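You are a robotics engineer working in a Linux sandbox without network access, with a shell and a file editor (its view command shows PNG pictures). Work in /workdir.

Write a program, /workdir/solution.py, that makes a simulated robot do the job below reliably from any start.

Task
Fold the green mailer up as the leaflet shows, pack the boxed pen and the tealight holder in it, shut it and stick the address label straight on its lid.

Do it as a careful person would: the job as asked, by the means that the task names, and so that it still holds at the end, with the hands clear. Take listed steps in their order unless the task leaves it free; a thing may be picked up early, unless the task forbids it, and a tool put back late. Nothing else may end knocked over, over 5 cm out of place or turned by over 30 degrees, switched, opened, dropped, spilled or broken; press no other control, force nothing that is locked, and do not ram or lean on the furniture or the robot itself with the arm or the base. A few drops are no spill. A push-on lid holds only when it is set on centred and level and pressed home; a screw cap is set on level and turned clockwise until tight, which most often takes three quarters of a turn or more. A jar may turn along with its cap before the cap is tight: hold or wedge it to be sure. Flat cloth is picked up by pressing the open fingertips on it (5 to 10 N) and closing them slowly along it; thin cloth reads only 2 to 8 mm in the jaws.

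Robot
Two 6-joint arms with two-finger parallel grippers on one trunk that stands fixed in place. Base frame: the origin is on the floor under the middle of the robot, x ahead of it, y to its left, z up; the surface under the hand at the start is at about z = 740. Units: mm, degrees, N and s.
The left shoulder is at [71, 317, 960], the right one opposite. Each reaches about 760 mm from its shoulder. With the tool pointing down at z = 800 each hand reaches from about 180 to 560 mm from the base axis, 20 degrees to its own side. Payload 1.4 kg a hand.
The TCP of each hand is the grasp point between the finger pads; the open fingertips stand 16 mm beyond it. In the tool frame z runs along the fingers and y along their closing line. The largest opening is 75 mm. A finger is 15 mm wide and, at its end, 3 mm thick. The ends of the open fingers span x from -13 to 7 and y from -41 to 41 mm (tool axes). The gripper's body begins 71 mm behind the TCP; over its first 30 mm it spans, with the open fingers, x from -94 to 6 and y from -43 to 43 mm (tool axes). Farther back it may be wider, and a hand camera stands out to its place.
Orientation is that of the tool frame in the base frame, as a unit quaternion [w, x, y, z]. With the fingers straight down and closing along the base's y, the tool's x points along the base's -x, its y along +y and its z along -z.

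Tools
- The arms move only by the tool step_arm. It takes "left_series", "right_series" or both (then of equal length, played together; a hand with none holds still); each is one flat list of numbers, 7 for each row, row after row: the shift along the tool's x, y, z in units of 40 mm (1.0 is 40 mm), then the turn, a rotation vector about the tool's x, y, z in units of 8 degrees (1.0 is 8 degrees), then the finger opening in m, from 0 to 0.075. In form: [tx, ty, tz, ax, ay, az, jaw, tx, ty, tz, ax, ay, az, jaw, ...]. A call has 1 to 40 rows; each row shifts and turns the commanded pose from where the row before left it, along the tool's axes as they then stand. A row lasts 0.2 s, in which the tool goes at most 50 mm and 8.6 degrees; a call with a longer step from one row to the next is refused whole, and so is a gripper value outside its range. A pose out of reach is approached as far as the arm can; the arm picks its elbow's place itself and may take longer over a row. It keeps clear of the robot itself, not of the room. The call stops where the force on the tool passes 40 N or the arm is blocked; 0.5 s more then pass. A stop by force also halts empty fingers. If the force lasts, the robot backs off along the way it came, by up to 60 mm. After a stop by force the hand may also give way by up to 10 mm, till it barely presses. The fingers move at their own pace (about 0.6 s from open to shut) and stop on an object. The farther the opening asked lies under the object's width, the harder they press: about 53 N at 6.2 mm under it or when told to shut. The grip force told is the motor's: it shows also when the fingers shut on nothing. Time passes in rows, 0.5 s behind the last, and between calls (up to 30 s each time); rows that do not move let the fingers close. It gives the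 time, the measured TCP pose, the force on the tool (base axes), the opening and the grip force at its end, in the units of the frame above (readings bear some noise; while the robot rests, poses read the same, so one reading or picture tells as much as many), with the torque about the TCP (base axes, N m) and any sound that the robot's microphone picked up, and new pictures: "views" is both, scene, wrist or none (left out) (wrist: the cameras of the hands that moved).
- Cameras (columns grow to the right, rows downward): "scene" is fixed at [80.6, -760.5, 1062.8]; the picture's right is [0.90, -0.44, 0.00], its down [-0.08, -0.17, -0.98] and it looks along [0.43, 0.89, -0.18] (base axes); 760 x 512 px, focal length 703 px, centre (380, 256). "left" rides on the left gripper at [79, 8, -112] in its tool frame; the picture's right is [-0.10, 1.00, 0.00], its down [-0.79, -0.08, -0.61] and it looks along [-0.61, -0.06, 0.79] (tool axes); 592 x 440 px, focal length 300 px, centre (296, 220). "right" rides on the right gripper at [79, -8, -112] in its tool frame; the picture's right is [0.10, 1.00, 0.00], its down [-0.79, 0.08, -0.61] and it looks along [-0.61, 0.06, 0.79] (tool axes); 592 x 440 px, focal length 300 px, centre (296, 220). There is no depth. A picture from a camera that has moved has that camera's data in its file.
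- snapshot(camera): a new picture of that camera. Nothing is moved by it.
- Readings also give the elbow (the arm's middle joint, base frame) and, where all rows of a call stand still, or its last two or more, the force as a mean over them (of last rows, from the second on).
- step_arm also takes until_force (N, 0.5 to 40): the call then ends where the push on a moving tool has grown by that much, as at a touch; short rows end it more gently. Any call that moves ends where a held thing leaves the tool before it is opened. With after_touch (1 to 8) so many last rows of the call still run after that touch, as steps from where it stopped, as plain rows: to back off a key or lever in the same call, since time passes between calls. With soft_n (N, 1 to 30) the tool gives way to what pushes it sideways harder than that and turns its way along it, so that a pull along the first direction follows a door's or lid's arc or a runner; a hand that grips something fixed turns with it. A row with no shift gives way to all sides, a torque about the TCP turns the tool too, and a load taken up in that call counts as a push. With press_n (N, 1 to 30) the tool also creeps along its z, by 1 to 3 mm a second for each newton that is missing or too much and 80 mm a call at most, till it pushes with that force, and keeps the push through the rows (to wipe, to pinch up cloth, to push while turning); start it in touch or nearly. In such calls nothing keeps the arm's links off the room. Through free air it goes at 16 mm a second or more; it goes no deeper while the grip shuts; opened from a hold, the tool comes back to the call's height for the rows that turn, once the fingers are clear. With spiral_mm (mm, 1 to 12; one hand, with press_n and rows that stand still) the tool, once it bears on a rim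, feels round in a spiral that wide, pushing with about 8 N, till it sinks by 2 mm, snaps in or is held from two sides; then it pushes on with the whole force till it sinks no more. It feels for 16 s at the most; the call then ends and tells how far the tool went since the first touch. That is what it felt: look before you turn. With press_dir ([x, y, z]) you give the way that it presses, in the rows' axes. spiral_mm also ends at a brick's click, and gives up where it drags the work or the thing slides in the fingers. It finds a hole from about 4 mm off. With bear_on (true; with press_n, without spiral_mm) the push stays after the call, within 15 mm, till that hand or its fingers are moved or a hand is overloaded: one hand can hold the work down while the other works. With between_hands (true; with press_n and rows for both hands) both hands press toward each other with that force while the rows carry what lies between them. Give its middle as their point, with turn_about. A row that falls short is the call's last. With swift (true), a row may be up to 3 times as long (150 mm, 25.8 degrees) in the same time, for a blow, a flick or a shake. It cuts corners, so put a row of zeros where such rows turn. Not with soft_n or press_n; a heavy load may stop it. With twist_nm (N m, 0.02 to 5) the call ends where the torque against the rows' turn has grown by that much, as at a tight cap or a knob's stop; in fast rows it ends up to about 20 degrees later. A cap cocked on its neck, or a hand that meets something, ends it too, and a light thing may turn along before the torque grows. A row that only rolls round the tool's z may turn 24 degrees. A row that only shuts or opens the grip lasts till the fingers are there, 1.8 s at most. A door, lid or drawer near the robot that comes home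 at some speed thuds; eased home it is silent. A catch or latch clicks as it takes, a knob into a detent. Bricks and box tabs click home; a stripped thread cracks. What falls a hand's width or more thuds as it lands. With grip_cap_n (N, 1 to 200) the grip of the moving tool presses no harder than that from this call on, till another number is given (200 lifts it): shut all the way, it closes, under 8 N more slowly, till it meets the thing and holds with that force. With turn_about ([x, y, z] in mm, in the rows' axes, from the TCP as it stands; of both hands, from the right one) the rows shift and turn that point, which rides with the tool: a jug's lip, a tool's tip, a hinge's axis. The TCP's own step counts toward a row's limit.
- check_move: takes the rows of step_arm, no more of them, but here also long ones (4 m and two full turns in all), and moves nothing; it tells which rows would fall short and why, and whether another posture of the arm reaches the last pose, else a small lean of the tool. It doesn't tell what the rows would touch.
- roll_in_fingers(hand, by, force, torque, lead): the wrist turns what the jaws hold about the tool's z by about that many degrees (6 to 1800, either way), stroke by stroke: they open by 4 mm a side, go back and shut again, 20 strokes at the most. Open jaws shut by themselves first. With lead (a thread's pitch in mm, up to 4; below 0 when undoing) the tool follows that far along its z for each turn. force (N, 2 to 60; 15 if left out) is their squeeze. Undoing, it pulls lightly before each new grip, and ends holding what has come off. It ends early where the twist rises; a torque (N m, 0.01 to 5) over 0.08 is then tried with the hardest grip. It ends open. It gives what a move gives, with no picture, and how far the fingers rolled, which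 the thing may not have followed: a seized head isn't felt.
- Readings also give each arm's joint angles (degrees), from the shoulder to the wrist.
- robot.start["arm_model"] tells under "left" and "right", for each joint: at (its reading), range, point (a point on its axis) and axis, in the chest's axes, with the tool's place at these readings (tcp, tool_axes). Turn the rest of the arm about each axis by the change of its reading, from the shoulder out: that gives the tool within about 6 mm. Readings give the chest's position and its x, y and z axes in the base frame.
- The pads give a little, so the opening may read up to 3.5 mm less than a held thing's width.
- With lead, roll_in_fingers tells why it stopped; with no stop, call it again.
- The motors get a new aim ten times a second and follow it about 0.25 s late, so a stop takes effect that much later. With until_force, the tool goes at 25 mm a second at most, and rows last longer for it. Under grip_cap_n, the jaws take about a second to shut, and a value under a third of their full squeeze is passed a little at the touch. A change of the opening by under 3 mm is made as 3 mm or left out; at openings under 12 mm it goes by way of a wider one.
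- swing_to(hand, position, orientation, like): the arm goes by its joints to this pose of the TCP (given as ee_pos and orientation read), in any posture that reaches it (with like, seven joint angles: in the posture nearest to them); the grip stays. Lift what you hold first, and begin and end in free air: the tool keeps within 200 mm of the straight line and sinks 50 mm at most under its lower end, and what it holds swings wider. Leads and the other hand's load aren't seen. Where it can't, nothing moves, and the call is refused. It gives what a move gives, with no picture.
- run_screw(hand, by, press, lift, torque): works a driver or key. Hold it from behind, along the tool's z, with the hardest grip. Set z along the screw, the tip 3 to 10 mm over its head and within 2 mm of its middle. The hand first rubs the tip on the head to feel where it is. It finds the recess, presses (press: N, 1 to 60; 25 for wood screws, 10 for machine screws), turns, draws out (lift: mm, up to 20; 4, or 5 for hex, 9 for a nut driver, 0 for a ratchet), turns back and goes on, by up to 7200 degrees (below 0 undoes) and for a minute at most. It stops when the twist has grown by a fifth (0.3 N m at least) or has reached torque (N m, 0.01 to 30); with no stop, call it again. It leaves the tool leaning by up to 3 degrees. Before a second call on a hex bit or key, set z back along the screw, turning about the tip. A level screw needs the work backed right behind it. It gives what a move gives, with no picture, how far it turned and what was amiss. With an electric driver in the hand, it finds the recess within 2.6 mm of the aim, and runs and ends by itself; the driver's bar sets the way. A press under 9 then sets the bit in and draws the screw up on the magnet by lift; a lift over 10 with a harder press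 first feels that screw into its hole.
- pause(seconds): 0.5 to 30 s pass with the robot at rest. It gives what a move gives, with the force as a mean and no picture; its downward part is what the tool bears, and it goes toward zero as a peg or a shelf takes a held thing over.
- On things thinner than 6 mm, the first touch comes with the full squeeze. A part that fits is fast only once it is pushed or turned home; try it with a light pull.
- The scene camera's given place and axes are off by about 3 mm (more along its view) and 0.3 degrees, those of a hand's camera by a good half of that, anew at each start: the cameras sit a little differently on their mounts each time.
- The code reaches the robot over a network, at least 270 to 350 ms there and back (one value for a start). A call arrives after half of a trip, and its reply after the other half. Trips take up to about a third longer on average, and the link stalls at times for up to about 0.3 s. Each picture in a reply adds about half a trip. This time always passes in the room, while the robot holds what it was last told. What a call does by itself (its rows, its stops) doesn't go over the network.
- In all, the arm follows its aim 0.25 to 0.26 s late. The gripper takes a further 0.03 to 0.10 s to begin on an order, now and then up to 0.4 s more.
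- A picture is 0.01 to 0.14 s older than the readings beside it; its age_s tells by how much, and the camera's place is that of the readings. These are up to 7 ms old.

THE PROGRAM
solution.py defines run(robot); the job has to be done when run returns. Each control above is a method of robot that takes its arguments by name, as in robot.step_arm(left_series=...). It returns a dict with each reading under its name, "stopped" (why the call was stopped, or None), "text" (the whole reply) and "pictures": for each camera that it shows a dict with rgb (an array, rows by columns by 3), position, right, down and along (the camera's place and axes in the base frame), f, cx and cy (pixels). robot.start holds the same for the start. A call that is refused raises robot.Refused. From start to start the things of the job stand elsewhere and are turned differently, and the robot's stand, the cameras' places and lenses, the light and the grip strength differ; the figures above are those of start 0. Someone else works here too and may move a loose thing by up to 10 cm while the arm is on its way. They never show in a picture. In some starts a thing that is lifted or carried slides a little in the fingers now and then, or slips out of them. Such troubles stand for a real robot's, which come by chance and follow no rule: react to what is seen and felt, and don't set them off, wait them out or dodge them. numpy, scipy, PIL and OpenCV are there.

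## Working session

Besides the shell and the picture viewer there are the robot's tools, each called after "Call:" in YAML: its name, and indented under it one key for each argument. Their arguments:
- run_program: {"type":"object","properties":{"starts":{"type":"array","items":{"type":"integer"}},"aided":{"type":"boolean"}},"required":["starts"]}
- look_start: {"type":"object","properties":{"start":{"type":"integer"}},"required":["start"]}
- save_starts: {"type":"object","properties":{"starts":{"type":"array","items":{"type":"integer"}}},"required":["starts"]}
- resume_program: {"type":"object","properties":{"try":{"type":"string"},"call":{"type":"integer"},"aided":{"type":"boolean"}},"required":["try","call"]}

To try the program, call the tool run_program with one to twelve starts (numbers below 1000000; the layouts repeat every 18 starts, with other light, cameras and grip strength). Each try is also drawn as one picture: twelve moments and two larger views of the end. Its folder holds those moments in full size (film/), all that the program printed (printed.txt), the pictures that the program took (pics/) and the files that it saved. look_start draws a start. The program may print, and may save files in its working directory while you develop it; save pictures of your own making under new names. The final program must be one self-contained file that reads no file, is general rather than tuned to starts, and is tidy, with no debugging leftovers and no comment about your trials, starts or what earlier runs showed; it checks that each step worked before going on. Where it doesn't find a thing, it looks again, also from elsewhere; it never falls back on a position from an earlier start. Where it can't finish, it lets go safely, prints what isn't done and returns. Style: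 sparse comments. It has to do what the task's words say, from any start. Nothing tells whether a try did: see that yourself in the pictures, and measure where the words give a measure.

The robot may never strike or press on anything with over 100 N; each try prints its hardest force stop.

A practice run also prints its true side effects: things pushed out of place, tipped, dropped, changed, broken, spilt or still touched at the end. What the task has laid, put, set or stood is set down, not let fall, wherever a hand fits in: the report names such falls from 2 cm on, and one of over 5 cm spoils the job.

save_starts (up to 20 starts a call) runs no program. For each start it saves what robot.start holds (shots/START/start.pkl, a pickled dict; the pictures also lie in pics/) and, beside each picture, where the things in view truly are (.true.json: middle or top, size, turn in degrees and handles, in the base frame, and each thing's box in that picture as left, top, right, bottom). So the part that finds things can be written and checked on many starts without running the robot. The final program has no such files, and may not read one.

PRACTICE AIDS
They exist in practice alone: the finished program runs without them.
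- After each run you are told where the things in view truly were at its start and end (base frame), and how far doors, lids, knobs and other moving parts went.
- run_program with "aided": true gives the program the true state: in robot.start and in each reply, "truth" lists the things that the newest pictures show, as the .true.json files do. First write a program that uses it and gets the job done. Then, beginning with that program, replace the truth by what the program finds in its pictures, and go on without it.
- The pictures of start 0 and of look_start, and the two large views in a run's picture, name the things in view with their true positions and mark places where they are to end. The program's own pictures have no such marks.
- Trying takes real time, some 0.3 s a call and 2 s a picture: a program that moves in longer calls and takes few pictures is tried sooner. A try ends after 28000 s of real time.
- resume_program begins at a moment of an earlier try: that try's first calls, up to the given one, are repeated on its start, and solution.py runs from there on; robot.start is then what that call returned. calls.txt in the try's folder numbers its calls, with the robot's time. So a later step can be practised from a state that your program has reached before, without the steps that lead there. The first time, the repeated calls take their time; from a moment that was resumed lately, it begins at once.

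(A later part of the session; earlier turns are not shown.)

```bash
cd /workdir && cat src/65_sides.py src/55_move.py
```

```text
# ---------------------------------------------------------------- the side walls

# Angle of the outer wall, of the inner wall to it, lean of the tool outward and to the front, jaw, push outward and upward.
ROLL = [(0, 0, 36, 22, 8, 0, 0), (15, 8, 36, 24, 12, -.7, 1), (30, 15, 38, 28, 20, -1, 1), (45, 18, 40, 32, 30, -1.5, .5),
        (60, 22, 38, 36, 42, -2, 0), (75, 32, 33, 39, 58, -2, -.7), (86, 52, 28, 42, 72, -2.3, -2), (90, 78, 22, 42, 72, -3, -3.5),
        (90, 100, 18, 42, 66, -3.5, -5.5), (90, 120, 13, 42, 52, -3, -5.5), (90, 140, 8, 42, 39, -2, -4.5)]
# Angle of an ear, lean of the tool outward and to the back.
EAR_LEANS = {'back': [(-80, 5, 25), (-10, 36, 0), (90, 36, -10), (160, 36, -22)],
             'front': [(-80, 5, -30), (-10, 36, -12), (90, 36, -3), (160, 36, 16)]}
OUTER_FACE = 99.6
LATCHED = {'outer': 89.7, 'top': 80, 'inner': 99, 'front_ear': 89.5, 'back_ear': 89.5}


def latched(*sides):
    return {'front': 88.5, 'back': 88.5, **{f'{side}_{name}': a for side in sides for name, a in LATCHED.items()}}


OPEN_BOX = latched('left', 'right')


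def is_latched(rig, side):
    return rig.track.fixed[FOLDS.index(side + '_inner')]


def expect_wall(hand, *angles):
    for name, angle in zip(('outer', 'top', 'inner'), angles):
        hand.rig.track.expect(f'{hand.side}_{name}', angle, 5)


def ear_way(wall, standing, rest):
    """A closed finger sweeps an ear round its upright crease: hover, way in, the stroke, way out."""
    ear, s = f'right_{wall}_ear', WALLS[wall]

    def at(a, gap=4.0, force=0.0, away=0.0):
        F = folded(ear, **{wall: standing, ear: a})
        point = apply(F, (EAR_U + 42 + 25 * away, s * (HALF_V + 19), -gap)) + UP * 60 * away
        return touch(point, stance(-170, *ramp(a, EAR_LEANS[wall]))), 0, F[:3, 2] * force

    stroke = [at(a, 4, 0.088 * np.clip(a - rest, 0, 0.4 * (a - min(rest, 0)) + 9))
              for a in (rest, *range(-75, 151, 15), 158) if a == rest or a > rest + 8]
    return at(rest, 20, 0, 1), at(rest, 20), stroke, [at(120), at(95), at(70), (shifted(at(60, 12)[0], (35, 0, 60)), 0, FREE)]


def nudge_way():
    """A closed finger pushes the front wall upright again."""
    def at(a, up=0.0, force=0.0):
        F = folded('front', front=a)
        return touch(apply(F, (70, -HALF_V - 56, -4)) + up * UP, stance(-170, 36, -16)), 0, F[:3, 2] * force

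    return [at(66, 35), at(68), at(80), at(90, 0, 1.5), at(98, 0, 3), at(98, 0, 3), at(86), at(72), at(70, 35)]


def rolling(k, out=0.0, up=0.0):
    """The leading finger lies on the inner wall and rolls it over; the other one comes to back the outer wall."""
    outer, inner, lean, front, jaw, *push = ROLL[k]
    point = vec(HALF_U + out, 20, CARD / 2 + up)
    for length, a in ((69.1, outer), (6.6, outer + inner / 2), (48, outer + inner), (-2.8, outer + inner + 90)):
        point += length * vec(cosd(a), 0, sind(a))
    return touch(point, ry(lean) @ stance(-90, 0, -front), 0, jaw / 2 + 1.5), jaw, (push[0], 0, push[1])


def clamping(gap, lean, jaw, up=0.0, deep=52.0):
    """The fingers astride the double wall, leaning inward so that only their tips press on it."""
    point = vec(OUTER_FACE, 20, 70) + deep * vec(sind(lean), 0, -cosd(lean)) - gap / 2 * vec(cosd(lean), 0, sind(lean))
    return touch(point, ry(-lean) @ stance(-90, 0, -42)), jaw, up * UP


def astride(down=0.0, jaw=0.0):
    return touch((95, -26, 45), stance(-90, 0, -32)), jaw, -down * UP


def side_hold(hand):
    return [raised(astride(), 45, 35), astride(0, 35), astride()]


def tilted(stop):
    return pose(UP * 15, ry(6)) @ stop[0], 0, FREE


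def side_scenes(held, to_the_end, **folds):
    scenes = []
    for wall in WALLS:
        hover, way_in, stroke, _ = ear_way(wall, 86, -14)
        scenes.append(Scene([hover, (blend(hover[0], way_in[0], 0.5), 0, FREE), way_in, stroke[6], stroke[-1]], [held], **folds))
    return scenes + [Scene([rolling(0, 34, 25), rolling(0, 0, 18), rolling(3)], [tilted(held), held], **folds),
                     Scene([rolling(6), rolling(10)], [held], **folds),
                     Scene([clamping(12, 7, 12, -32), raised(clamping(9, 0, 9), 68, 30)], [held] * to_the_end, **folds)]


def push_ears(hand):
    rig = hand.rig
    for wall in WALLS:
        ear = f'{hand.side}_{wall}_ear'
        for tries in range(4):
            if rig.track.angle(ear) > 66:
                break
            if tries == 3:
                raise Failed('an ear does not stay in')
            approach(hand, ear_way(wall, rig.track.angle(wall), rig.track.angle(ear))[0])
            _, way_in, stroke, way_out = ear_way(wall, rig.track.angle(wall), rig.track.angle(ear))
            hand.move([way_in])
            hand.move(stroke)
            hand.move(way_out, 16, views='both')
            see(rig, {ear: 84, wall: 84}, 3, span=20 - min(rig.track.angle(ear), 0))


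def roll_side(hand, held, loose, upright):
    """The helper tilts the mailer so that a finger gets under the flap; held, loose and upright are its stops."""
    rig, helper = hand.rig, hand.other
    approach(hand, rolling(0, 34, 25))
    rig.holder = None
    helper.move([loose, tilted(loose)])
    hand.move([rolling(0, 34, 18), rolling(0, 0, 18)], 10)
    helper.move([loose, held], views='both')
    rig.holder = helper.side
    see(rig, {f'{hand.side}_outer': 5}, 4)
    for rows in ((1, 2), (3, 4), (5, 6), (7, 8), (9, 10)):
        hand.move([rolling(k) for k in rows])
        if rig.miss(hand.side) > 36:
            hand.move([rolling(k, 10) for k in range(rows[0] - 1, 2, -1)] + [rolling(3, 45, 25)])
            expect_wall(hand, 45, 25, 5)
            raise Failed(f'the {hand.side} wall does not roll over')
        if rows[-1] == 6:
            helper.move([upright])
    expect_wall(hand, 89, 78, 100)


def latch(hand):
    """Squeezes the foot of the double wall and presses on its top till the tabs drop into their slots."""
    rig = hand.rig
    rig.holder, clicks = None, rig.clicks
    for jaw, squeeze in ((0, 17), (12, 200), (0, 23), (0, 14)):
        with contextlib.suppress(Failed):
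            hand.move([clamping(34, 3, 34, 0, 46), clamping(24, 7, 24, 2), clamping(16, 7, 16, 3)], 5)
            hand.move([clamping(14, 7, jaw, 3)] * 4, grip_cap_n=squeeze)
            for lean, down in ((7, 20), (5, 29), (2, 32)):
                if rig.clicks == clicks:
                    hand.move([clamping(12, lean, jaw, -down)] * 2)
        hand.move([clamping(12, 2, jaw, -8), clamping(12, 0, jaw), clamping(12, 0, 16)], views='both', grip_cap_n=200)
        if rig.clicks > clicks:
            rig.track.fix(latched(hand.side))
            see(rig, slid=3)
            return
        see(rig, slid=3)
    expect_wall(hand, 45, 50, 52)
    raise Failed(f'the tabs of the {hand.side} wall did not click home')


def first_side(rig):
    if is_latched(rig, 'left') or is_latched(rig, 'right'):
        return
    folds, lying_folds = {'front': 86, 'back': 85}, {'front': 86, 'back': 64}
    scenes = side_scenes(by_wall(85, 10), True, **folds) + [
        Scene((), back_hold(Hand(rig, 'left')), **lying_folds), Scene(nudge_way()[:5:2], [by_wall(85)], **folds),
        Scene([astride(), raised(astride(), 45, 35)], **latched('right'))]
    begun = [side for side in SIDE if max(rig.track.angle(f'{side}_{wall}_ear') for wall in WALLS) > 40]
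    side = arrange(rig, [(side, scenes) for side in begun or SIDE], lying_folds, [front_hold, back_hold])
    hand, helper = Hand(rig, side), Hand(rig, OTHER[side])
    rig.park(side)
    take_hold(helper, back_hold)
    helper.move([by_wall(85, 10)] * 2, 8, views='both')
    rig.holder = helper.side
    see(rig, {'back': 84, f'{helper.side}_back_ear': 0}, 5)
    push_ears(hand)
    hand.travel(nudge_way()[0])
    hand.move(nudge_way()[1:], 8)
    rig.track.expect('front', 87, 3)
    roll_side(hand, by_wall(82, 12), by_wall(80), by_wall(90, 12))
    latch(hand)
    rig.let_go(helper.side, 35, 55)
    rig.let_go(side, 30, up=68)


def second_side(rig):
    if is_latched(rig, 'left') and is_latched(rig, 'right'):
        return
    helper = Hand(rig, 'left' if is_latched(rig, 'left') else 'right')
    hand, folds = helper.other, latched('left')
    rig.park(hand.side)
    take_hold(helper, side_hold, 4)
    way = on_the_way([astride(10), raised(astride(), 45, 30)], True, **folds)
    carry(helper, best_place(rig, hand.side, side_scenes(astride(12), False, **folds) + way)[1])
    helper.move([astride(10)])
    rig.holder = helper.side
    push_ears(hand)
    roll_side(hand, astride(12), astride(), astride(12))
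    rig.let_go(helper.side, 30, up=45)
    rig.park(helper.side)
    latch(hand)
    rig.let_go(hand.side, 30, up=68)
# ---------------------------------------------------------------- moving the mailer

# Where a fingertip bears on the mailer, the normals of what it touches there, and its push; the other hand is opposite.
INNER_CORNERS = [(vec(149.7, 60.6 * s, 0), vec(1, s, 1), -3 * UP) for s in (1, -1)]
BOX_ENDS = [(vec(99.6, 0, 52), vec(1, 0, 0), vec(-8, 0, 0))]
TIP_STANCES = grid([-5, 10, 25], [-60, 0, 60], [-40, 0, 40])


def nudging(rig, side, path, spot, out, push):
    """The cost, the arm's shape and the stops for a closed finger that goes along with the mailer."""
    options, fingers = [], joined(hand_parts(side, 0)[:2])[:, :3]
    for lean, spin, inward in TIP_STANCES:
        T = inv(path[4]) @ natural(side, apply(path[4], spot), lean, spin, inward)
        depth = (spot - apply(T, fingers)) * out
        bearing = depth[apply(T, fingers)[:, 2] < 1.25 * spot[2] + 5].max(0)
        wedge = (bearing - depth[fingers[:, 2] > 15].max(0)).max()
        poses = path @ shifted(T, out * bearing)
        parts = arm_parts(side, poses[::2], 0)
        # A fingertip that leans outward and slides outward on the desk digs in.
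        outward = np.diff(np.linalg.norm(poses[:, :2, 3] - arm_base(side)[:2], axis=1)).clip(0).sum()
        card = card_distance(rig.track.frames(), moved(rig.track.M @ np.linalg.inv(path[::2]), joined(parts[2:])))
        cost = (want(14, 5, solve_arm(side, poses)[1].min()) + want(10, 5, leeway(rig, side, poses[::2], 0, push).min())
                + want(10, 5, card.min()) + wedge / 2 + abs(spin) / 200 + abs(inward) / 200
                + (push[2] < 0) * (outward * (lean + 5) / 400 + want(14, 5, poses[:, 0, 3].min() - rig.desk.edge)))
        options.append((cost, poses, joined(parts)))
    clear, ranked = path[:, :3, :3] @ (out * vec(1, 1, 0)), []
    for cost, T, balls in sorted(options, key=lambda option: option[0])[:6]:
        pushes = path[:, :3, :3] @ push
        rubs = -0.6 * push[2] * np.array([step / max(np.linalg.norm(step), 1) for step in np.diff(T[:, :3, 3], axis=0)])
        taking = [(shifted(T[0], 7 * clear[0] + UP * z), 0, FREE) for z in (40, 4, 0)] + [(shifted(T[0], 7 * clear[0]), 0, push * UP)]
        going = [(shifted(P, c), 0, f) for P, c, f in zip(T, clear, pushes + np.vstack([FREE, rubs]))]
        leaving = [(T[-1], 0, pushes[-1])] + [(shifted(T[-1], away * clear[-1] + UP * z), 0, FREE) for away, z in ((4, 1), (9, 6), (9, 40))]
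        ranked.append((cost, balls, (taking, going, leaving)))
    return ranked


def slide(rig, place, contacts):
    """Slides the mailer to a place between a fingertip of each hand."""
    for _ in range(6):
        start = rig.track.place.copy()
        if off_by(start, place) < 18:
            return
        goal = detour(rig, place)
        goal = start + (goal - start) / (1 + abs(goal[2] - start[2]) // 50)
        path, pairs = lying(np.linspace(start, goal, 9)), []
        for contact, sign in itertools.product(contacts, (1, -1)):
            pairs += itertools.product(*(nudging(rig, side, path, *contact * vec(sign * s, sign * s, 1)) for side, s in SIDE.items()))
        pair = min(pairs, key=lambda p: p[0][0] + p[1][0] + want(32, 7, between(p[0][1], p[1][1]).min()))
        ways = {side: option[2] for side, option in zip(SIDE, pair)}
        rig.park('right')
        for side in SIDE:
            rig.travel(side, ways[side][0][0][0], 0, views='both')
            see(rig)
        if off_by(rig.track.place, start) < 20:
            since = rig.track.M @ inv(path[0])
            for part, views in enumerate((None, None, 'both')):
                rig.play({side: rig.line(side, [(since @ T, jaw, push) for T, jaw, push in ways[side][part]], 8)
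                          for side in SIDE}, views=views)
            rig.track.x[PLACE] += goal - start
            see(rig, slid=12)


def take_hold(hand, hold, least=1.0):
    """A hold gives three stops: before a wall, round it, and closed on it."""
    approach(hand, hold(hand)[0])
    way = hold(hand)
    hand.move(way[:2], 10)
    hand.move(way[2:] * 3, views='both')
    see(hand.rig, slid=4)
    hand.check_hold('wall', least)


def carry(hand, goal):
    """Takes the mailer along in the hand that holds it."""
    rig = hand.rig
    for _ in range(3):
        if off_by(rig.track.place, goal) < 15:
            return
        places = np.linspace(rig.track.place, goal, 5)[[0, 0, 1, 2, 3, 4, 4]]
        poses = lying(places) @ inv(rig.track.M) @ rig.aim(hand.side)
        rig.move(hand.side, [(shifted(T, UP * 3 * (0 < k < 6)), 0, FREE) for k, T in enumerate(poses)], 10, views='both')
        rig.track.x[PLACE] = goal
        see(rig, slid=15)


def plan(rig, tasks, folds, carriers=(), then=()):
    """The best of these tasks (side, scenes), with an eye to the scenes that follow: its side, its place,
    and the best of the carriers (hold, hand) to take the mailer there."""
    plans = []
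    for side, scenes in tasks:
        ways = [on_the_way(hold(hand)[::2], hand.side != side, **folds) for hold, hand in carriers]
        cost, goal, way = best_place(rig, side, scenes, ways or [on_the_way(**folds)])
        plans.append((cost + (best_place(rig, side, then, origin=goal)[0] if then else 0), side, goal, carriers and carriers[way]))
    return min(plans, key=lambda option: option[0])[1:]


def arrange(rig, tasks, folds, holds, then=()):
    """Carries the mailer to the best place for one of these tasks, and tells the task's side."""
    side, goal, (hold, hand) = plan(rig, tasks, folds, [(hold, Hand(rig, side)) for hold in holds for side in SIDE], then)
    if off_by(rig.track.place, goal) > 15:
        rig.park(hand.other.side)
        take_hold(hand, hold)
        carry(hand, goal)
        rig.grip(hand.side, 35)
        hand.move(hold(hand)[1::-1], views='both')
        see(rig, slid=6)
    return side
```

```bash
cd /workdir && ls runs/102_start113 runs/102_start113/film && sed -n 183,196p runs/102_start113/calls.txt | cut -c1-300; grep -n "@18[5-9]\|@19[0-4]" runs/102_start113/trace.txt | head; ls runs/102_start113/pics | sed -n 90,130p | tr '\n' ' '
```

```text
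runs/102_start113:
calls.txt
film
film.png
pics
printed.txt
sees.pkl
solution.py
state1.pkl
state2.pkl
state3.pkl
state4.pkl
trace.txt

runs/102_start113/film:
00_0s.png
01_163s.png
02_380s.png
03_474s.png
04_567s.png
05_677s.png
06_761s.png
07_883s.png
08_951s.png
09_980s.png
10_1034s.png
11_1069s.png
183 597.4 s step_arm
184 599.3 s step_arm
185 601.8 s step_arm
186 604.0 s step_arm
187 606.2 s step_arm
188 608.1 s step_arm
189 610.3 s step_arm
190 612.3 s step_arm
191 614.0 s step_arm
192 615.1 s step_arm
193 618.3 s step_arm
194 622.6 s step_arm
195 626.3 s step_arm
196 632.7 s step_arm
252:TROUBLE @192 stopped in row 2 (right hand): the force on the tool passed  second_side:1874 latch:1824 move:1169 play:1021
055_left.png 055_right.json 055_right.png 055_scene.json 055_scene.png 057_left.json 057_left.png 057_scene.json 057_scene.png 058_right.json 058_right.png 058_scene.json 058_scene.png 061_left.json 061_left.png 061_right.json 061_right.png 061_scene.json 061_scene.png 063_left.json 063_left.png 063_scene.json 063_scene.png 064_right.json 064_right.png 064_scene.json 064_scene.png 067_left.json 067_left.png 067_right.json 067_right.png 067_scene.json 067_scene.png 069_left.json 069_left.png 069_scene.json 069_scene.png 070_right.json 070_right.png 070_scene.json 070_scene.png 
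```

```bash
cd /workdir && cat src/40_rig.py src/90_run.py
```

```text
# ---------------------------------------------------------------- moving the arms

LAG = vec(0.15, 0.34, 0.25, 0.22, 0.2, 0.2)
STIFFNESS = vec(80, 80, 80, 30, 25, 25)
PARK = {side: pose((300, 340 * SIDE[side], 950), rz(-20 * SIDE[side]) @ ry(-10) @ DOWN) for side in SIDE}


def touch(point, R, x=0.0, y=0.0):
    """The pose that brings the fingertips, or a spot beside them, to a point."""
    return pose(np.asarray(point, float) - R @ (TIP + vec(x, y, 0)), R)


def eased(side, T, error):
    """The joint readings for a pose; at the end of its reach the hand leans a little about its fingertips."""
    for turns in [[FREE]] + [size * np.vstack([np.eye(3), -np.eye(3)]) for size in (2, 4, 6, 9, 12)]:
        joints, margin = max((joints_for(side, T @ turn_about(TIP, turn), error) for turn in turns), key=lambda option: option[1])
        if margin > 0:
            return joints
    raise Failed(f'the {side} arm does not reach there')


class Arm:
    def __init__(self, side, reply):
        self.side, self.jaw, self.load = side, 75.0, []
        self.reset(reply)

    def reset(self, reply):
        self.command = read_pose(reply, self.side)
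        self.joints = solve_arm(self.side, self.command)[0]
        self.lean, self.trim, self.push, self.rests = np.zeros(6), np.zeros(6), np.zeros(3), 0.2

    def rested(self, reply):
        """Where the free hand comes to rest tells what pose the robot is really aiming at."""
        self.rests += 1
        expected, found = chain(self.side, self.joints + self.trim)[0], read_pose(reply, self.side)
        nearer = blend(expected, found, max(0.15, 1 / self.rests, 1 - 3 / (apart(expected, found)[0] + 0.1)))
        self.command = nearer @ inv(expected) @ self.command

    def lead_in(self, steps):
        joints, jaw, push = steps[0]
        return [(self.joints + s * (joints - self.joints), jaw, s * push) for s in (0.25, 0.5, 0.75)] + steps

    def row(self, joints, jaw, push):
        """Rows that take the joints there, allowing for their friction and for a push on something."""
        self.lean = np.clip(self.lean + (joints - self.joints) / 0.15, -1, 1)
        self.trim = self.trim * np.exp(-np.abs(joints - self.joints) / 10)
        self.joints, self.jaw, self.push = joints, jaw, push
        T, points, axes = chain(self.side, joints)
        torque = np.cross(axes, apply(T, TIP) - points) @ push / 1000
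        goal = chain(self.side, joints + self.lean * LAG + self.trim + np.degrees(torque / STIFFNESS))[0]
        goal = blend(self.command, goal, 1 / max(1, *np.divide(apart(self.command, goal), (49, 8.4))))
        step, self.command = inv(self.command) @ goal, goal
        return list(step[:3, 3] / 40) + list(rotvec(step[:3, :3]) / 8) + [np.clip(jaw, 0, 75) / 1000]


class Rig:
    """The robot, moved by true poses. A way is a list of stops: pose, jaw opening and push."""

    def __init__(self, robot):
        self.robot, self.reply = robot, robot.start
        self.arms = {side: Arm(side, self.reply) for side in SIDE}
        self.track, self.desk, self.places, self.clicks = Tracker(), None, {}, 0
        self.holder = self.taken_at = self.slant = self.labelling = None

    def read_joints(self, side):
        return solve_arm(side, read_pose(self.reply, side))[0]

    def tool(self, side):
        return true_pose(side, self.read_joints(side), self.track.error(side))

    def aim(self, side):
        return true_pose(side, self.arms[side].joints, self.track.error(side))

    def miss(self, side):
        return np.linalg.norm(apply(self.tool(side), TIP) - apply(self.aim(side), TIP))

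    def gap(self, side):
        return self.reply[side + '_finger_gap']

    def parts(self, side):
        return arm_parts(side, self.tool(side), self.gap(side))

    def screens(self):
        """What may stand between a camera and the card, apart from the arms."""
        plinth = grid([100, 172], np.linspace(-520, 520, 27), [780, 872], [0])
        feeder = grid([-60, 60], [-43, 99], [0, FEEDER_TOP], [3])
        return [plinth] + [moved(lying(self.places[LABEL]), feeder) for _ in range(LABEL in self.places)]

    def views(self):
        views = [View(name, picture) for name, picture in self.reply.get('pictures', {}).items()]
        for view in views:
            if view.name != 'scene':
                view.joints = self.read_joints(view.name)
                self.track.mount.setdefault(view.name, inv(read_pose(self.reply, view.name)) @ view.given)
            view.T = self.track.camera(view)
            for side in SIDE:
                view.hide(self.parts(side)[:3] if side == view.name else self.parts(side), view.clear)
            view.screened = view.clear.copy()
            view.hide(self.screens(), view.screened)
        return views

    def snap(self, *cameras):
        """Pictures from these cameras; those of the last move are used where there are any."""
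        for camera in cameras:
            pictures = self.reply.get('pictures') or {}
            if camera not in pictures:
                self.reply = {**self.reply, 'pictures': {**pictures, **self.robot.snapshot(camera=camera)['pictures']}}
        return self.views()

    def play(self, steps, watch=False, views=None, **options):
        """Plays lists of (joints, jaw, push), one for each arm that moves, in the same time."""
        count = max(len(s) for s in steps.values())
        steps = {side: [s[k] for k in np.rint(np.linspace(0, len(s) - 1, count)).astype(int)] for side, s in steps.items()}
        if self.holder and self.holder not in steps:
            arm = self.arms[self.holder]
            steps[self.holder] = [(arm.joints, arm.jaw, np.r_[-0.6 * push[:2], arm.push[2]])
                                  for _, _, push in steps[OTHER[self.holder]]]
        while count:
            before = [copy.copy(arm.__dict__) for arm in self.arms.values()]
            series = {side + '_series': [float(n) for step in s[:40] for n in self.arms[side].row(*step)]
                      for side, s in steps.items()}
            if views and count <= 40:
                series['views'] = views
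            try:
                self.reply = self.robot.step_arm(**series, **options)
            except self.robot.Refused as refusal:
                for arm, state in zip(self.arms.values(), before):
                    arm.__dict__ = state
                raise Failed(str(refusal))
            self.clicks += 'click' in self.reply['text']
            if self.reply['stopped']:
                # A stop takes both commands back to the measured poses, also that of a hand that only holds.
                for side, arm in self.arms.items():
                    if arm.push.any():
                        steps.setdefault(side, [(arm.joints, arm.jaw, arm.push)] * count)
                    arm.reset(self.reply)
                slip = re.search(r'row (\d+).*held thing left', self.reply['stopped'])
                if watch or not slip:
                    raise Failed(self.reply['stopped'])
                steps = {side: self.arms[side].lead_in(s[int(slip[1]) - 1:]) for side, s in steps.items()}
            elif 'short' in self.reply['text']:
                for side in steps:
                    self.arms[side].reset(self.reply)
                raise FellShort('a move fell short')
            else:
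                steps = {side: s[40:] for side, s in steps.items()}
            count = max(len(s) for s in steps.values())

    def line(self, side, way, speed=12.0):
        """Steps along straight lines through the stops of a way."""
        arm, error, offset = self.arms[side], self.track.error(side), pose(TIP)
        last, steps = (self.aim(side) @ offset, arm.jaw, arm.push), []
        for goal in [(T @ offset, jaw, vec(*push)) for T, jaw, push in way]:
            distance, angle = apart(last[0], goal[0])
            count = int(np.ceil(max(distance / speed, angle / 5, abs(goal[1] - last[1]) / 15,
                                    np.linalg.norm(goal[2] - last[2]) / 5, 1)))
            for s in np.arange(1, count + 1) / count:
                joints = eased(side, blend(last[0], goal[0], s) @ inv(offset), error)
                steps.append((joints, last[1] + s * (goal[1] - last[1]), last[2] + s * (goal[2] - last[2])))
            last = goal
        return steps

    def move(self, side, way, speed=12.0, **options):
        self.play({side: self.line(side, way, speed)}, **options)

    def grip(self, side, jaw, rows=3, **options):
        arm = self.arms[side]
        self.play({side: [(arm.joints, jaw, arm.push)] * rows}, **options)

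    def let_go(self, side, jaw=30, back=0.0, up=0.0, **options):
        T, self.holder = self.aim(side), None if self.holder == side else self.holder
        away = shifted(T @ pose((0, 0, -back)), UP * up)
        self.move(side, [(T, max(jaw / 2, self.arms[side].jaw), FREE), (T, jaw, FREE), (away, jaw, FREE)], **options)

    def settle(self, side, within=1.0):
        """Takes up what friction has left between the aim and the free hand."""
        arm = self.arms[side]
        for _ in range(3):
            if self.miss(side) < within:
                return
            arm.trim += np.clip(arm.joints - self.read_joints(side), -1.5, 1.5) * 0.8
            self.play({side: [(arm.joints, arm.jaw, arm.push)]})

    def room(self, side, T, jaw):
        """The least distance of an arm from everything known, for a pose or a stack of poses."""
        parts = arm_parts(side, T, jaw)
        balls = joined(parts[:-1] + [moved(T, load) for load in self.arms[side].load])
        things = self.desk.distance(balls) if self.desk else block_distance(PLINTH, balls[..., :3]) - balls[..., 3]
        gaps = [balls[..., 2] - balls[..., 3] - DESK, card_distance(self.track.frames(), balls), things]
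        return np.min([np.min(gaps, 0).min(-1), between(balls, joined(self.parts(OTHER[side]))) - 14, own_gap(parts)], 0)

    def route(self, side, goal, jaw, berth):
        """Postures that take an arm to the goal through free air."""
        error, start = self.track.error(side), self.aim(side)
        ends = (start, self.room(side, start, self.arms[side].jaw)), (goal, self.room(side, goal, jaw))

        def spare(a, b):
            distance, angle = apart(chain(side, a)[0], chain(side, b)[0])
            T = np.array([true_pose(side, q, error) for q in np.linspace(a, b, 3 + int(max(distance / 18, angle / 8)))[1:]])
            need = [room - 2 + berth / 180 * np.linalg.norm(T[:, :3, 3] - E[:3, 3], axis=1) for E, room in ends]
            return (self.room(side, T, jaw) - np.minimum(np.min(need, 0), berth)).min()

        def retreats(T):
            away = unit(arm_base(side) - T[:3, 3])
            poses = [shifted(T, UP * 60), T @ pose((0, 0, -70)), shifted(T, UP * 130), T @ pose((0, 0, -140)),
                     shifted(T, vec(0, SIDE[side] * 90, 90)), shifted(T, away * 90 + UP * 70)]
            return [q for q, margin in (joints_for(side, P, error) for P in poses) if margin > 1]

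        nodes = [self.arms[side].joints, eased(side, goal, error), solve_arm(side, PARK[side])[0]] + retreats(start) + retreats(goal)
        weights, known = vec(6, 5, 4, 2, 2, 1), {}
        cost = np.array([[20 + np.linalg.norm((a - b) * weights) for b in nodes] for a in nodes])
        while True:
            before, path = dijkstra(cost, indices=0, return_predecessors=True)[1], [1]
            while path[0] != 0:
                path.insert(0, before[path[0]])
            fresh = [leg for leg in zip(path[:-1], path[1:]) if leg not in known]
            if not fresh:
                return [nodes[k] for k in path]
            for i, k in fresh:
                known[i, k] = known[k, i] = spare(nodes[i], nodes[k])
                cost[i, k] = cost[k, i] = cost[i, k] + (known[i, k] < 0) * (3000 - 500 * known[i, k])

    def travel(self, side, goal, jaw=None, pace=1.0, **options):
        """Where the robot keeps an arm from going on, it is tried with a wider berth."""
        jaw = self.arms[side].jaw if jaw is None else jaw
        for berth in (18, 40, 70):
            postures, steps = self.route(side, goal, jaw, berth), []
            for a, b in zip(postures[:-1], postures[1:]):
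                poses = [chain(side, q)[0] for q in np.linspace(a, b, 9)]
                distance, angle = 8 * np.max([apart(A, B) for A, B in zip(poses[:-1], poses[1:])], axis=0)
                count = int(np.ceil(max(distance / 40, angle / 7, 0.01) / pace))
                steps += [(q, jaw, FREE) for q in np.linspace(a, b, count + 1)[1:]]
            with contextlib.suppress(FellShort):
                self.play({side: steps + steps[-1:]}, **options)
                return self.arms[side].rested(self.reply)
        raise Failed(f'the {side} arm finds no way there')

    def park(self, *sides):
        for side in sides:
            if apart(self.aim(side), PARK[side])[0] > 40:
                self.travel(side, PARK[side])


def stance(camera, out=0.0, back=0.0):
    """Fingers down; the camera sticks out toward an angle, and the tool leans outward and back."""
    return rot((-back, out, 0)) @ rz(camera) @ rx(180)


def natural(side, point, lean, spin=0.0, inward=0.0):
    """The fingers at a point, pointing down and away from the shoulder."""
    way = point - arm_base(side)
    return touch(point, rz(atan2d(way[1], way[0]) - inward * SIDE[side]) @ ry(-lean) @ rz(spin * SIDE[side]) @ DOWN)


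def backed(stop, by, jaw):
    return stop[0] @ pose((0, 0, -by)), jaw, FREE


def raised(stop, by, jaw):
    return shifted(stop[0], UP * by), jaw, FREE


def mirrored(side, T):
    return vec(OUT[side], 1, 1, 1)[:, None] * T * vec(1, OUT[side], 1, 1)


class Hand:
    """A hand led in the mailer's frame as the right one would be; the left one does the mirror image."""

    def __init__(self, rig, side):
        self.rig, self.side = rig, side

    @property
    def other(self):
        return Hand(self.rig, OTHER[self.side])

    def travel(self, stop, **options):
        self.rig.travel(self.side, self.rig.track.M @ mirrored(self.side, stop[0]), stop[1], **options)

    def steps(self, way, speed=12.0, places=None):
        frames = lying([self.rig.track.place] * len(way) if places is None else places)
        return self.rig.line(self.side, [(M @ mirrored(self.side, T), jaw, M[:3, :3] @ (vec(OUT[self.side], 1, 1) * push))
                                         for M, (T, jaw, push) in zip(frames, way)], speed)

    def move(self, way, speed=12.0, places=None, **options):
        """With places, the hand takes the mailer along to one for each stop."""
        self.rig.play({self.side: self.steps(way, speed, places)}, **options)
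        if places is not None:
            self.rig.track.x[PLACE] = places[-1]

    def press(self, way, most, speed=6.0):
        """Goes on stop by stop till the hand pushes that hard."""
        with contextlib.suppress(Failed):
            for stop in way:
                self.move([stop], speed)
                if np.linalg.norm(self.rig.reply[self.side + '_wrist_force']) > most:
                    return

    def check_hold(self, what, least=1.0):
        if self.rig.gap(self.side) < least:
            raise Failed(f'the {self.side} hand has not got the {what}')
# ---------------------------------------------------------------- the job


def pack_pen(rig):
    arrange(rig, [('left', pack_scenes() + shut_scenes())], OPEN_BOX, [side_hold])
    pack(rig, PEN)


STEPS = [('find the things', survey), ('raise the back wall', raise_back), ('raise the front wall', raise_front),
         ('fold the first side wall', first_side), ('fold the second side wall', second_side),
         ('pack the pen', pack_pen), ('pack the tealight holder', lambda rig: pack(rig, TEALIGHT)),
         ('shut the lid', close_lid), ('stick on the label', label), ('clear the hands', lambda rig: rig.park(*SIDE))]


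def withdraw(rig):
    """Lets go of everything but the label, and takes the hands away."""
    rig.holder = None
    with contextlib.suppress(Failed):
        put_back(rig)
    for side in SIDE:
        jaw = 0 if side == 'right' and rig.slant is not None else min(rig.gap(side) + 25, 75)
        for back, up in ((55, 0), (30, 40), (0, 55), (0, 0)) * bool(apart(rig.aim(side), PARK[side])[0] > 40):
            with contextlib.suppress(Failed):
                rig.let_go(side, jaw, back, up, grip_cap_n=200)
                break
    for side in 2 * list(SIDE):
        with contextlib.suppress(Failed):
            rig.park(side)


def attempt(rig, step, tries=4):
    for k in range(tries):
        try:
            if k and rig.desk and rig.slant is None:
                review(rig)
            return step(rig)
        except Failed as trouble:
            print('Trouble:', trouble)
            withdraw(rig)
    raise Failed


def run(robot):
    rig = Rig(robot)
    for k, (_, step) in enumerate(STEPS):
        try:
            attempt(rig, step)
        except Failed:
            with contextlib.suppress(Failed):
                if rig.slant is not None:
                    return_label(rig)
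            withdraw(rig)
            print('Not done:', '; '.join(name for name, _ in STEPS[k:]))
            return
    print('The mailer is packed, shut and labelled.')
```

```bash
cd /workdir && cat runs/102_start113/printed.txt | head -30; ls runs/102_start113/pics | tail -70 | tr '\n' ' '; cat src/45_plan.py src/50_look.py
```

```text
Trouble: stopped in row 2 (right hand): the force on the tool passed its limit 
Trouble: the tabs of the right wall did not click home
Trouble: the tabs of the right wall did not click home
Trouble: the tabs of the right wall did not click home
ERROR in fold the second side wall @349 Failed() 
calls 25 93 122 160
278_scene.json 278_scene.png 292_right.json 292_right.png 292_scene.json 292_scene.png 298_right.json 298_right.png 298_scene.json 298_scene.png 304_right.json 304_right.png 304_scene.json 304_scene.png 310_right.json 310_right.png 310_scene.json 310_scene.png 313_left.json 313_left.png 314_left.json 314_left.png 315_left.json 315_left.png 317_right.json 317_right.png 318_right.json 318_right.png 319_right.json 319_right.png 321_scene.json 321_scene.png 322_left.json 322_left.png 322_scene.json 322_scene.png 324_left.json 324_left.png 324_scene.json 324_scene.png 325_left.json 325_left.png 325_scene.json 325_scene.png 327_left.json 327_left.png 327_right.json 327_right.png 327_scene.json 327_scene.png 330_left.json 330_left.png 330_scene.json 330_scene.png 344_right.json 344_right.png 344_scene.json 344_scene.png 351_right.json 351_right.png 351_scene.json 351_scene.png 357_right.json 357_right.png 357_scene.json 357_scene.png 363_right.json 363_right.png 363_scene.json 363_scene.png # ---------------------------------------------------------------- where to work

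PLACES = grid(np.arange(280, 521, 20), np.arange(-220, 221, 20), np.arange(-150, 16, 7.5))
NEARBY = grid(*[np.arange(-14, 15, 7)] * 2, np.arange(-5, 6, 2.5))
OUTLINE = np.vstack([RIM[::4, :3]] + [panel.corners for panel in PANELS])
OUTLINE_PANEL = np.concatenate([RIM_PANEL[::4]] + [np.full(len(panel.corners), k) for k, panel in enumerate(PANELS)])
BASE_CORNERS = grid([-HALF_U, HALF_U], [-HALF_V, HALF_V], [0], [0])


def leeway(rig, side, T, jaw, push):
    """Room round an arm. The command for a push downward lies lower and nearer to the robot, and needs room too."""
    parts, toward = arm_parts(side, T, jaw), (arm_base(side) - T[:, None, :3, 3]) * vec(1, 1, 0)
    balls, beyond = joined(parts[:-1]), push[2] * (1.8 * UP - 2.2 * toward / np.linalg.norm(toward, axis=-1, keepdims=True))
    gaps = np.minimum(rig.desk.distance(balls), block_distance(PLINTH, balls[..., :3] + beyond) - balls[..., 3])
    return np.minimum(gaps.min(-1), own_gap(parts) + 2 * min(push[2], 0))


class Scene:
    """A moment of the work: stops of the worker and its helper, and the folds as if the worker were the right hand.
    With a share under 1, the mailer is only so far on its way to the place; one that may sway wants more room."""

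    def __init__(self, work=(), helper=(), share=1.0, sway=0.3, **folds):
        self.work, self.helper, self.share, self.sway, self.frames = work, helper, share, sway, shaped(**folds)

    def hands(self, side):
        return [(hand, [(mirrored(hand, T), jaw, push) for T, jaw, push in stops])
                for hand, stops in ((side, self.work), (OTHER[side], self.helper)) if len(stops)]

    def reach(self, rig, side, M):
        return sum(want(13, 4.5, np.min([solve_arm(hand, M @ T)[1] for T, _, _ in stops], 0)) for hand, stops in self.hands(side))

    def footing(self, rig, side, M):
        rim = on_panels(self.frames, OUTLINE, OUTLINE_PANEL) * vec(OUT[side], 1, 1)
        room = rig.desk.distance(moved(M, np.c_[rim, np.zeros(len(rim))])).min(-1)
        tips = [(*apply(T, TIP), 12) for _, stops in self.hands(side) for T, _, _ in stops if apply(T, TIP)[2] < 5]
        borne = moved(M, np.vstack([BASE_CORNERS] + tips))
        return bool(self.share) * (want(11, 3.5, room) + self.sway * want(0, 35, room)
                                   + want(0, 6, (borne[..., 0] - borne[..., 3]).min(-1) - rig.desk.edge))

    def things(self, rig, side, M):
        return sum(want(10, 5, np.min([leeway(rig, hand, M @ T, jaw, push) for T, jaw, push in stops], 0))
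                   for hand, stops in self.hands(side))

    def arms(self, rig, side, M):
        arms = [[arm_parts(hand, M @ T, jaw) for T, jaw, _ in stops] for hand, stops in self.hands(side)]
        links = [moved(np.linalg.inv(M), joined(parts[6:])) * vec(OUT[side], 1, 1, 1) for arm in arms for parts in arm]
        cost = want(2, 6, card_distance(self.frames, joined(links)).min(-1)) if links else 0.0
        if len(arms) == 2:
            cost += want(28, 7, np.min([np.minimum(between(joined(a[6:]), joined(b[2:])), between(joined(a[2:]), joined(b[6:])))
                                        for a in arms[0] for b in arms[1]], 0))
        return cost

    def cramped(self, rig, side):
        return sum(test(rig, side, rig.track.M[None])[0] for test in (self.reach, self.things, self.arms))


def off_by(place, goal):
    return np.linalg.norm((place - goal) * vec(1, 1, 3), axis=-1)


def want(need, scale, got):
    return np.exp(np.minimum((need - got) / scale, 12))


def on_the_way(stops=(), by_helper=False, **folds):
    scenes = [Scene(*(((), stops) if by_helper else (stops, ())), share, **folds) for share in (0.0, 0.33, 0.67, 1.0)]
    return scenes + [Scene(share=share, **folds) for share in (0.17, 0.5, 0.83)]


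def best_place(rig, side, scenes, ways=([],), origin=None):
    """How cramped these scenes are with the mailer at the best place for them, that place, and the best way there."""
    origin = rig.track.place if origin is None else origin

    def total(test, scenes, places):
        return sum(test(scene, rig, side, lying(origin + scene.share * (places - origin))) for scene in scenes)

    def best(places):
        cost = off_by(places, origin) / 150 + 2.5 * (off_by(places, origin) > 0)
        for test, count in ((Scene.reach, 2000), (Scene.footing, 800), (Scene.things, 200), (Scene.arms, 2)):
            cost = cost + total(test, scenes, places) + [total(test, way, places) * (off_by(places, origin) > 0) for way in ways]
            keep = np.argsort(cost.min(0))[:count]
            places, cost = places[keep], cost[:, keep]
        return cost[:, 0], places

    cost, places = best(np.vstack([origin, *(place + NEARBY for place in best(PLACES)[1])]))
    return cost.min(), places[0], cost.argmin()


def detour(rig, goal):
    """The next place on a way that takes the mailer past everything to the goal."""
    scene, start, via = Scene(**rig.track.folds), rig.track.place, np.vstack([goal, PLACES])
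    via = via[off_by(via, start) + off_by(via, goal) < off_by(start, goal) + 250]
    path = [a + share * (b - a) for a, b in ((start, via), (via, goal)) for share in np.linspace(0.2, 1, 7)]
    cost = np.max([scene.footing(rig, 'right', lying(places)) for places in path], 0)
    return via[np.argmin(cost + (off_by(via, start) + off_by(via, goal)) / 100 + (off_by(via, goal) > 0))]
# ---------------------------------------------------------------- looking

CLOSE_UPS = ((0, 0, 0), (-25, 20, -85), (-20, -25, 85), (10, 25, 50), (-40, 0, 0), (5, -30, -50), (-30, 0, 60), (-30, 0, -60))
SPRINGS_BACK_TO = 104
OVERVIEWS = ((330, 120, 5, -70), (430, 90, 15, 0), (380, 330, 5, 85), (330, 420, 5, 30), (380, 330, 5, -85))


def see(rig, folds=None, slid=2.0, cameras=(), span=20, earlier=(), or_else=None):
    """Brings the mailer's place up to date, and the folds that should now have these angles."""
    def refolded(angles):
        guess = copy.deepcopy(prior)
        for name, angle in angles.items():
            guess.expect(name, angle, 5)
        other = guess.after(views)
        return (guess, other) if other.score > best.score + 5 else (prior, best)

    views, prior = [*earlier, *rig.snap(*cameras)], rig.track
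    folds = {name: angle for name, angle in (folds or {}).items() if not prior.fixed[FOLDS.index(name)]}
    before = {name: prior.angle(name) for name in folds}
    prior.loosen(slid, slid / 2, min(slid / 2, 1))
    for name, angle in folds.items():
        prior.expect(name, angle, 8)
    best = prior.after(views)
    if or_else:
        prior, best = refolded(or_else)
    if best.share < 0.7:
        elsewhere = prior.searched(views, 120, 35)
        other = elsewhere.after(views)
        if other.score > best.score + 10 and other.share > 0.5:
            prior, best = elsewhere, other
    for name, angle in folds.items():
        most = min(max(angle, before[name]) + span, LID_DOWN if name == 'lid' else max(angle + 8, SPRINGS_BACK_TO))
        least = max(min(angle, before[name]) - span, -90 if name.endswith(('ear', 'wing', 'lid', 'tuck')) else 0)
        angle = best.scan(views, name, np.linspace(least, most, 2 + int(abs(most - least) / 6)))
        if abs(angle - best.angle(name)) > 7:
            prior, best = refolded({name: angle})
    rig.track = best
    return best.share > 0.35


def close_ups(rig, side, offset):
    """Poses within reach and in the clear from which a hand sees the mailer."""
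    x, y, _ = apply(rig.track.M, (-30 * SIDE[side], 20, 0))
    point = vec(np.clip(x, 370, 440), SIDE[side] * max(SIDE[side] * y, 10), DESK)
    for pitch, roll, spin in CLOSE_UPS:
        T = touch(point, natural(side, point, -pitch)[:3, :3] @ DOWN @ rx(roll) @ rz(spin) @ DOWN) @ pose(offset)
        if joints_for(side, T, rig.track.error(side))[1] > 1 and rig.room(side, T, 75) > 30:
            yield T


def survey(rig):
    """Finds the flat blank, learns from it where hands and cameras truly are, and maps the desk."""
    rig.track = Tracker()
    views = rig.snap('scene')
    rig.track.x[PLACE] = 390, 0, -80
    rig.track = rig.track.searched([view for view in views if view.name == 'scene'], 240, 100)
    for view in views:
        rig.track = rig.track.after([view])

    def look_from(side, T, first=False):
        rig.travel(side, T, views='wrist')
        views.extend(rig.views())
        if first:
            rig.track.mount[side] = camera_mount(views[-1], rig.track.mount[side], rig.gap(side))
        return see(rig, slid=0)

    rig.park('right', 'left')
    for side in SIDE:
        taken = 0
        for T in close_ups(rig, side, (0, 0, -115)):
            if taken < 6:
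                taken += look_from(side, T, not taken)
        if taken < 3:
            raise Failed('the blank was not found')
        for x, y, lean, spin in OVERVIEWS:
            look_from(side, natural(side, vec(x, y * SIDE[side], 965), lean, spin))
        look_from(side, PARK[side])
    views.append(rig.snap('scene')[-1])
    for view in views:
        view.T = rig.track.camera(view)
    rig.desk = Desk(views, rig.track.M)
    rig.places = stock(views, rig.desk)


def approach(hand, stop, **options):
    """Goes to the first stop of a way and looks; follows if the mailer is not where it was."""
    for _ in range(3):
        before = hand.rig.track.place.copy()
        hand.travel(stop, views='both', **options)
        see(hand.rig)
        if off_by(hand.rig.track.place, before) < 14:
            return
    raise Failed('the mailer does not keep its place')


def review(rig):
    """Measures the mailer's place and all its loose folds anew, from both sides."""
    views = []
    for side in SIDE:
        for T in itertools.islice(close_ups(rig, side, (60, 0, -190)), 3):
            rig.travel(side, T, 0, views='wrist')
            views += rig.views()
        rig.park(side)
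    for span in (60, 20):
        see(rig, {name: min(angle, SPRINGS_BACK_TO - 8) for name, angle in rig.track.folds.items()}, 15, ('scene',), span, views)
```

View /workdir/runs/102_start113/film/05_677s.png

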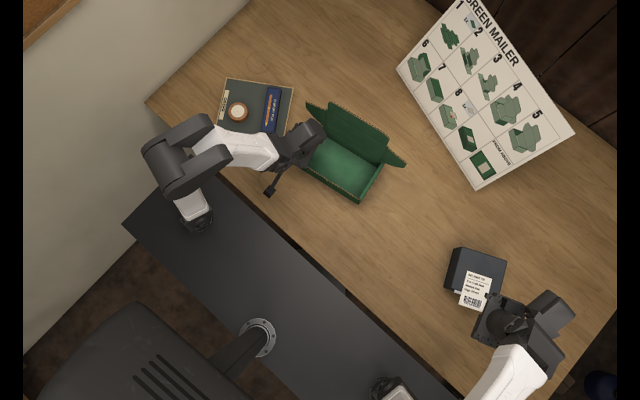

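```bash
cd /workdir && sed -n 236,256p runs/102_start113/trace.txt | cut -c1-420; cat tmp/ld.py; cat src/10_kin.py | sed -n 60,148p
```

```text
   see roll_side:1801 0.2s err [-2.8  3.8 -0.1] Rt=-2/4 L>6,2,0 R>7,1,0
179 roll_side:1803 R e 5,5,2 F 2,3,0 g20 dM 3,-4,0 Ro=24 Rt=13 Ri=13
180 roll_side:1803 R e -2,0,1 F 1,3,-3 g42 dM 3,-4,0 Ro=64 Rt=7 Ri=6
181 roll_side:1803 R e 0,-2,0 F 4,-2,3 g72 dM 3,-4,0 Ro=90 Rbe=90 Rt=30 Ri=13
182 roll_side:1809 L e -1,-1,-2 F 0,0,12 g9 dM 4,-4,0 
183 roll_side:1803 R e -8,-12,-10 F 1,-3,3 g66 dM 4,-4,0 Rt=94 Ri=11
184 roll_side:1803 R e 0,-8,-5 F 1,-2,3 g38 dM 4,-3,0 Rt=99 Ri=45
185 let_go:1055 L e -1,1,0 F 0,0,-2 g30 dM 4,-3,0 
186 park:1123 L e 0,1,0 F 1,-1,-1 g30 dM 4,-3,0 
187 latch:1819 R e -17,11,21 F -2,0,1 g18 dM 16,10,1 tilt 3 Rt=78 Ri=91
188 latch:1820 R e -18,11,21 F -3,4,-1 g16 dM 16,10,1 tilt 3 Rt=75 Ri=96
189 latch:1823 R e -12,3,0 F 5,-6,20 g13 dM 13,7,0 Rt=69 Ri=107
190 latch:1823 R e -7,-1,-8 F -1,-1,26 g12 dM 12,8,0 
191 latch:1823 R e -4,-1,-9 F -1,-1,32 g10 dM 11,8,1 tilt 1 Ri=108
  ! 192 stopped in row 2 (right hand): the force on the tool passed its limit at 40 N (the readings are from after the stop); the commande FL [0.9, 0.1, 0.2] FR [0.2, 1.1, 2.4]
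192 latch:1824 R e 0,0,0 F -1,0,2 g8 dM 12,9,1 tilt 1 back=87 front=87 Rt=71
TROUBLE @192 stopped in row 2 (right hand): the force on the tool passed  second_side:1874 latch:1824 move:1169 play:1021
  ! 193 heard: click, click
193 let_go:1055 R e 6,-8,-13 F -3,3,-2 g34 dM 6,-2,1 front=89 Rt=80
194 park:1123 R e 4,0,2 F 0,2,0 g34 dM 6,-2,1 
195 review:1383 L e -1,1,-1 F 2,0,0 g0 dM 6,-2,1 
import sys
ARGS=sys.argv[1:];sys.argv=['x']
exec(open('/workdir/dry.py').read().split("if __name"+"__")[0])
np.set_printoptions(precision=1)
def load(run,k):
    d=pickle.load(open('/workdir/runs/%s/state%d.pkl'%(run,k),'rb'));f=Fake();rig=f.rig=Rig(f);rig.__dict__.update(d['rig']);rig.track.__dict__.update(d['track'])
    TH={t.name:t for t in (PEN,TEALIGHT,LABEL,TRAY)};rig.places={TH[k]:v for k,v in d['places'].items()};rig.desk=Desk.__new__(Desk);rig.desk.__dict__.update(pickle.load(open(rig.deskfile,'rb')));rig.desk.solid=rig.desk.field<-5
    for h in SIDE: rig.arms[h].__dict__.update(d['arms'][h]);f.T[h]=rig.arms[h].command.copy();f.jaw[h]=rig.arms[h].jaw
    rig.reply=f.reply();return rig
    base = pose(arm_base(side))
    mount = base @ pose(error[18:21], rot(error[21:24])) @ inv(base)
    return mount @ chain(side, q + error[:6] + error[6:12] * torque)[0] @ pose(error[12:15], rot(error[15:18]))


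def joints_for(side, T, error):
    """The joint readings at which the tool is truly at T, and their margin."""
    aim = T
    for _ in range(3):
        aim = aim @ inv(true_pose(side, solve_arm(side, aim)[0], error)) @ T
    return solve_arm(side, aim)


def read_pose(reply, side):
    w, x, y, z = reply[side + '_orientation']
    return pose(reply[side + '_ee_pos'], Rotation.from_quat([x, y, z, w]).as_matrix())


# ---------------------------------------------------------------- shape of a hand

TIP = vec(0.0, 0.0, 16.5)
# Cuts through a finger: z, its two ends in x, its thickness.
FINGER = np.array([[16, -6, 6, 3], [0, -19, 6, 5], [-13, -31, 6, 7.5], [-35, -55, 6, 17], [-52, -88, 6, 23],
                   [-68, -94, 6, 23]], float)


def finger_points(jaw, sign):
    points = []
    for z in np.arange(16, -70, -7.0):
        back, front, thick = (np.interp(-z, -FINGER[:, 0], FINGER[:, k]) for k in (1, 2, 3))
        for x in np.linspace(back, front, 2 + int((front - back) / 14)):
            points += [(x, sign * jaw / 2, z), (x, sign * (jaw / 2 + thick), z)]
    return np.array(points)


def rod(a, b, radius):
    count = 2 + int(np.linalg.norm(np.subtract(a, b), axis=-1).max() / max(radius, 10) * 1.2)
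    line = np.linspace(a, b, count, axis=-2)
    return np.concatenate([line, np.full(line.shape[:-1] + (1,), radius)], -1)


def moved(T, balls):
    P = balls[..., :3] @ np.swapaxes(T[..., :3, :3], -1, -2) + T[..., None, :3, 3]
    return np.concatenate([P, np.broadcast_to(balls[..., 3:], P.shape[:-1] + (1,))], -1)


def between(A, B):
    """The least gap between two sets of balls."""
    P, Q = A[..., :3], B[..., :3]
    squares = (P * P).sum(-1)[..., None] + (Q * Q).sum(-1)[..., None, :] - 2 * P @ np.swapaxes(Q, -1, -2)
    return (np.sqrt(np.abs(squares)) - A[..., 3:] - B[..., None, :, 3]).min((-1, -2))


@functools.lru_cache(None)
def hand_parts(side, jaw):
    """Fingers, body, wrist, boom and camera as rows of balls (x, y, z, radius) in the tool frame."""
    fingers = [finger_points(jaw, sign) for sign in (1, -1)]
    body = grid(np.linspace(-86, -4, 6), np.linspace(-38, 38, 6), [-80])
    body = np.vstack([body, grid([-72, -16], [-34, 34], [-102])])
    camera = (85, 8 * SIDE[side], -120)
    return [np.c_[f, np.zeros(len(f))] for f in fingers] + [
        np.c_[body, np.full(len(body), 11.0)], rod((-44, 0, -112), (-44, 0, -175), 33),
        rod((-15, 2 * SIDE[side], -128), camera, 7), rod(camera, camera, 17)]


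def arm_parts(side, T, jaw):
    """The same for a pose or a stack of poses, then the wrist's motors, the forearm and the upper arm."""
    q = solve_arm(side, T)[0]

    def toward(angle):
        return np.stack([sind(angle) * cosd(q[..., 0]), sind(angle) * sind(q[..., 0]), cosd(angle)], -1)

    slope, pitch = q[..., 1] + q[..., 2], q[..., 1:4].sum(-1) - 180
    wrist, shoulder = T[..., :3, 3] - T[..., :3, :3] @ WRIST_TO_TCP, arm_base(side) + 20 * toward(0 * pitch + 90)
    bend, elbow = wrist + 74 * toward(pitch), shoulder + UPPER * toward(q[..., 1])
    near, far = wrist + 50 * toward(pitch + 90), wrist + 72 * toward(pitch + 90)
    return [moved(T, part) for part in hand_parts(side, round(jaw))] + [
        rod(near, far, 36), rod(near, bend, 30), rod(wrist, bend, 38),
        rod(bend, elbow + 40 * toward(slope) + 60 * toward(slope - 90), 36),
        joined([rod(elbow, shoulder, 46), rod(shoulder - 35 * UP, shoulder - 70 * UP, 46)])]


def joined(parts):
    return np.concatenate(parts, -2)


def own_gap(parts):
    """How much nearer the robot lets a hand come to its own shoulder."""
    return between(joined(parts[:6]), parts[-1]) - 20
```

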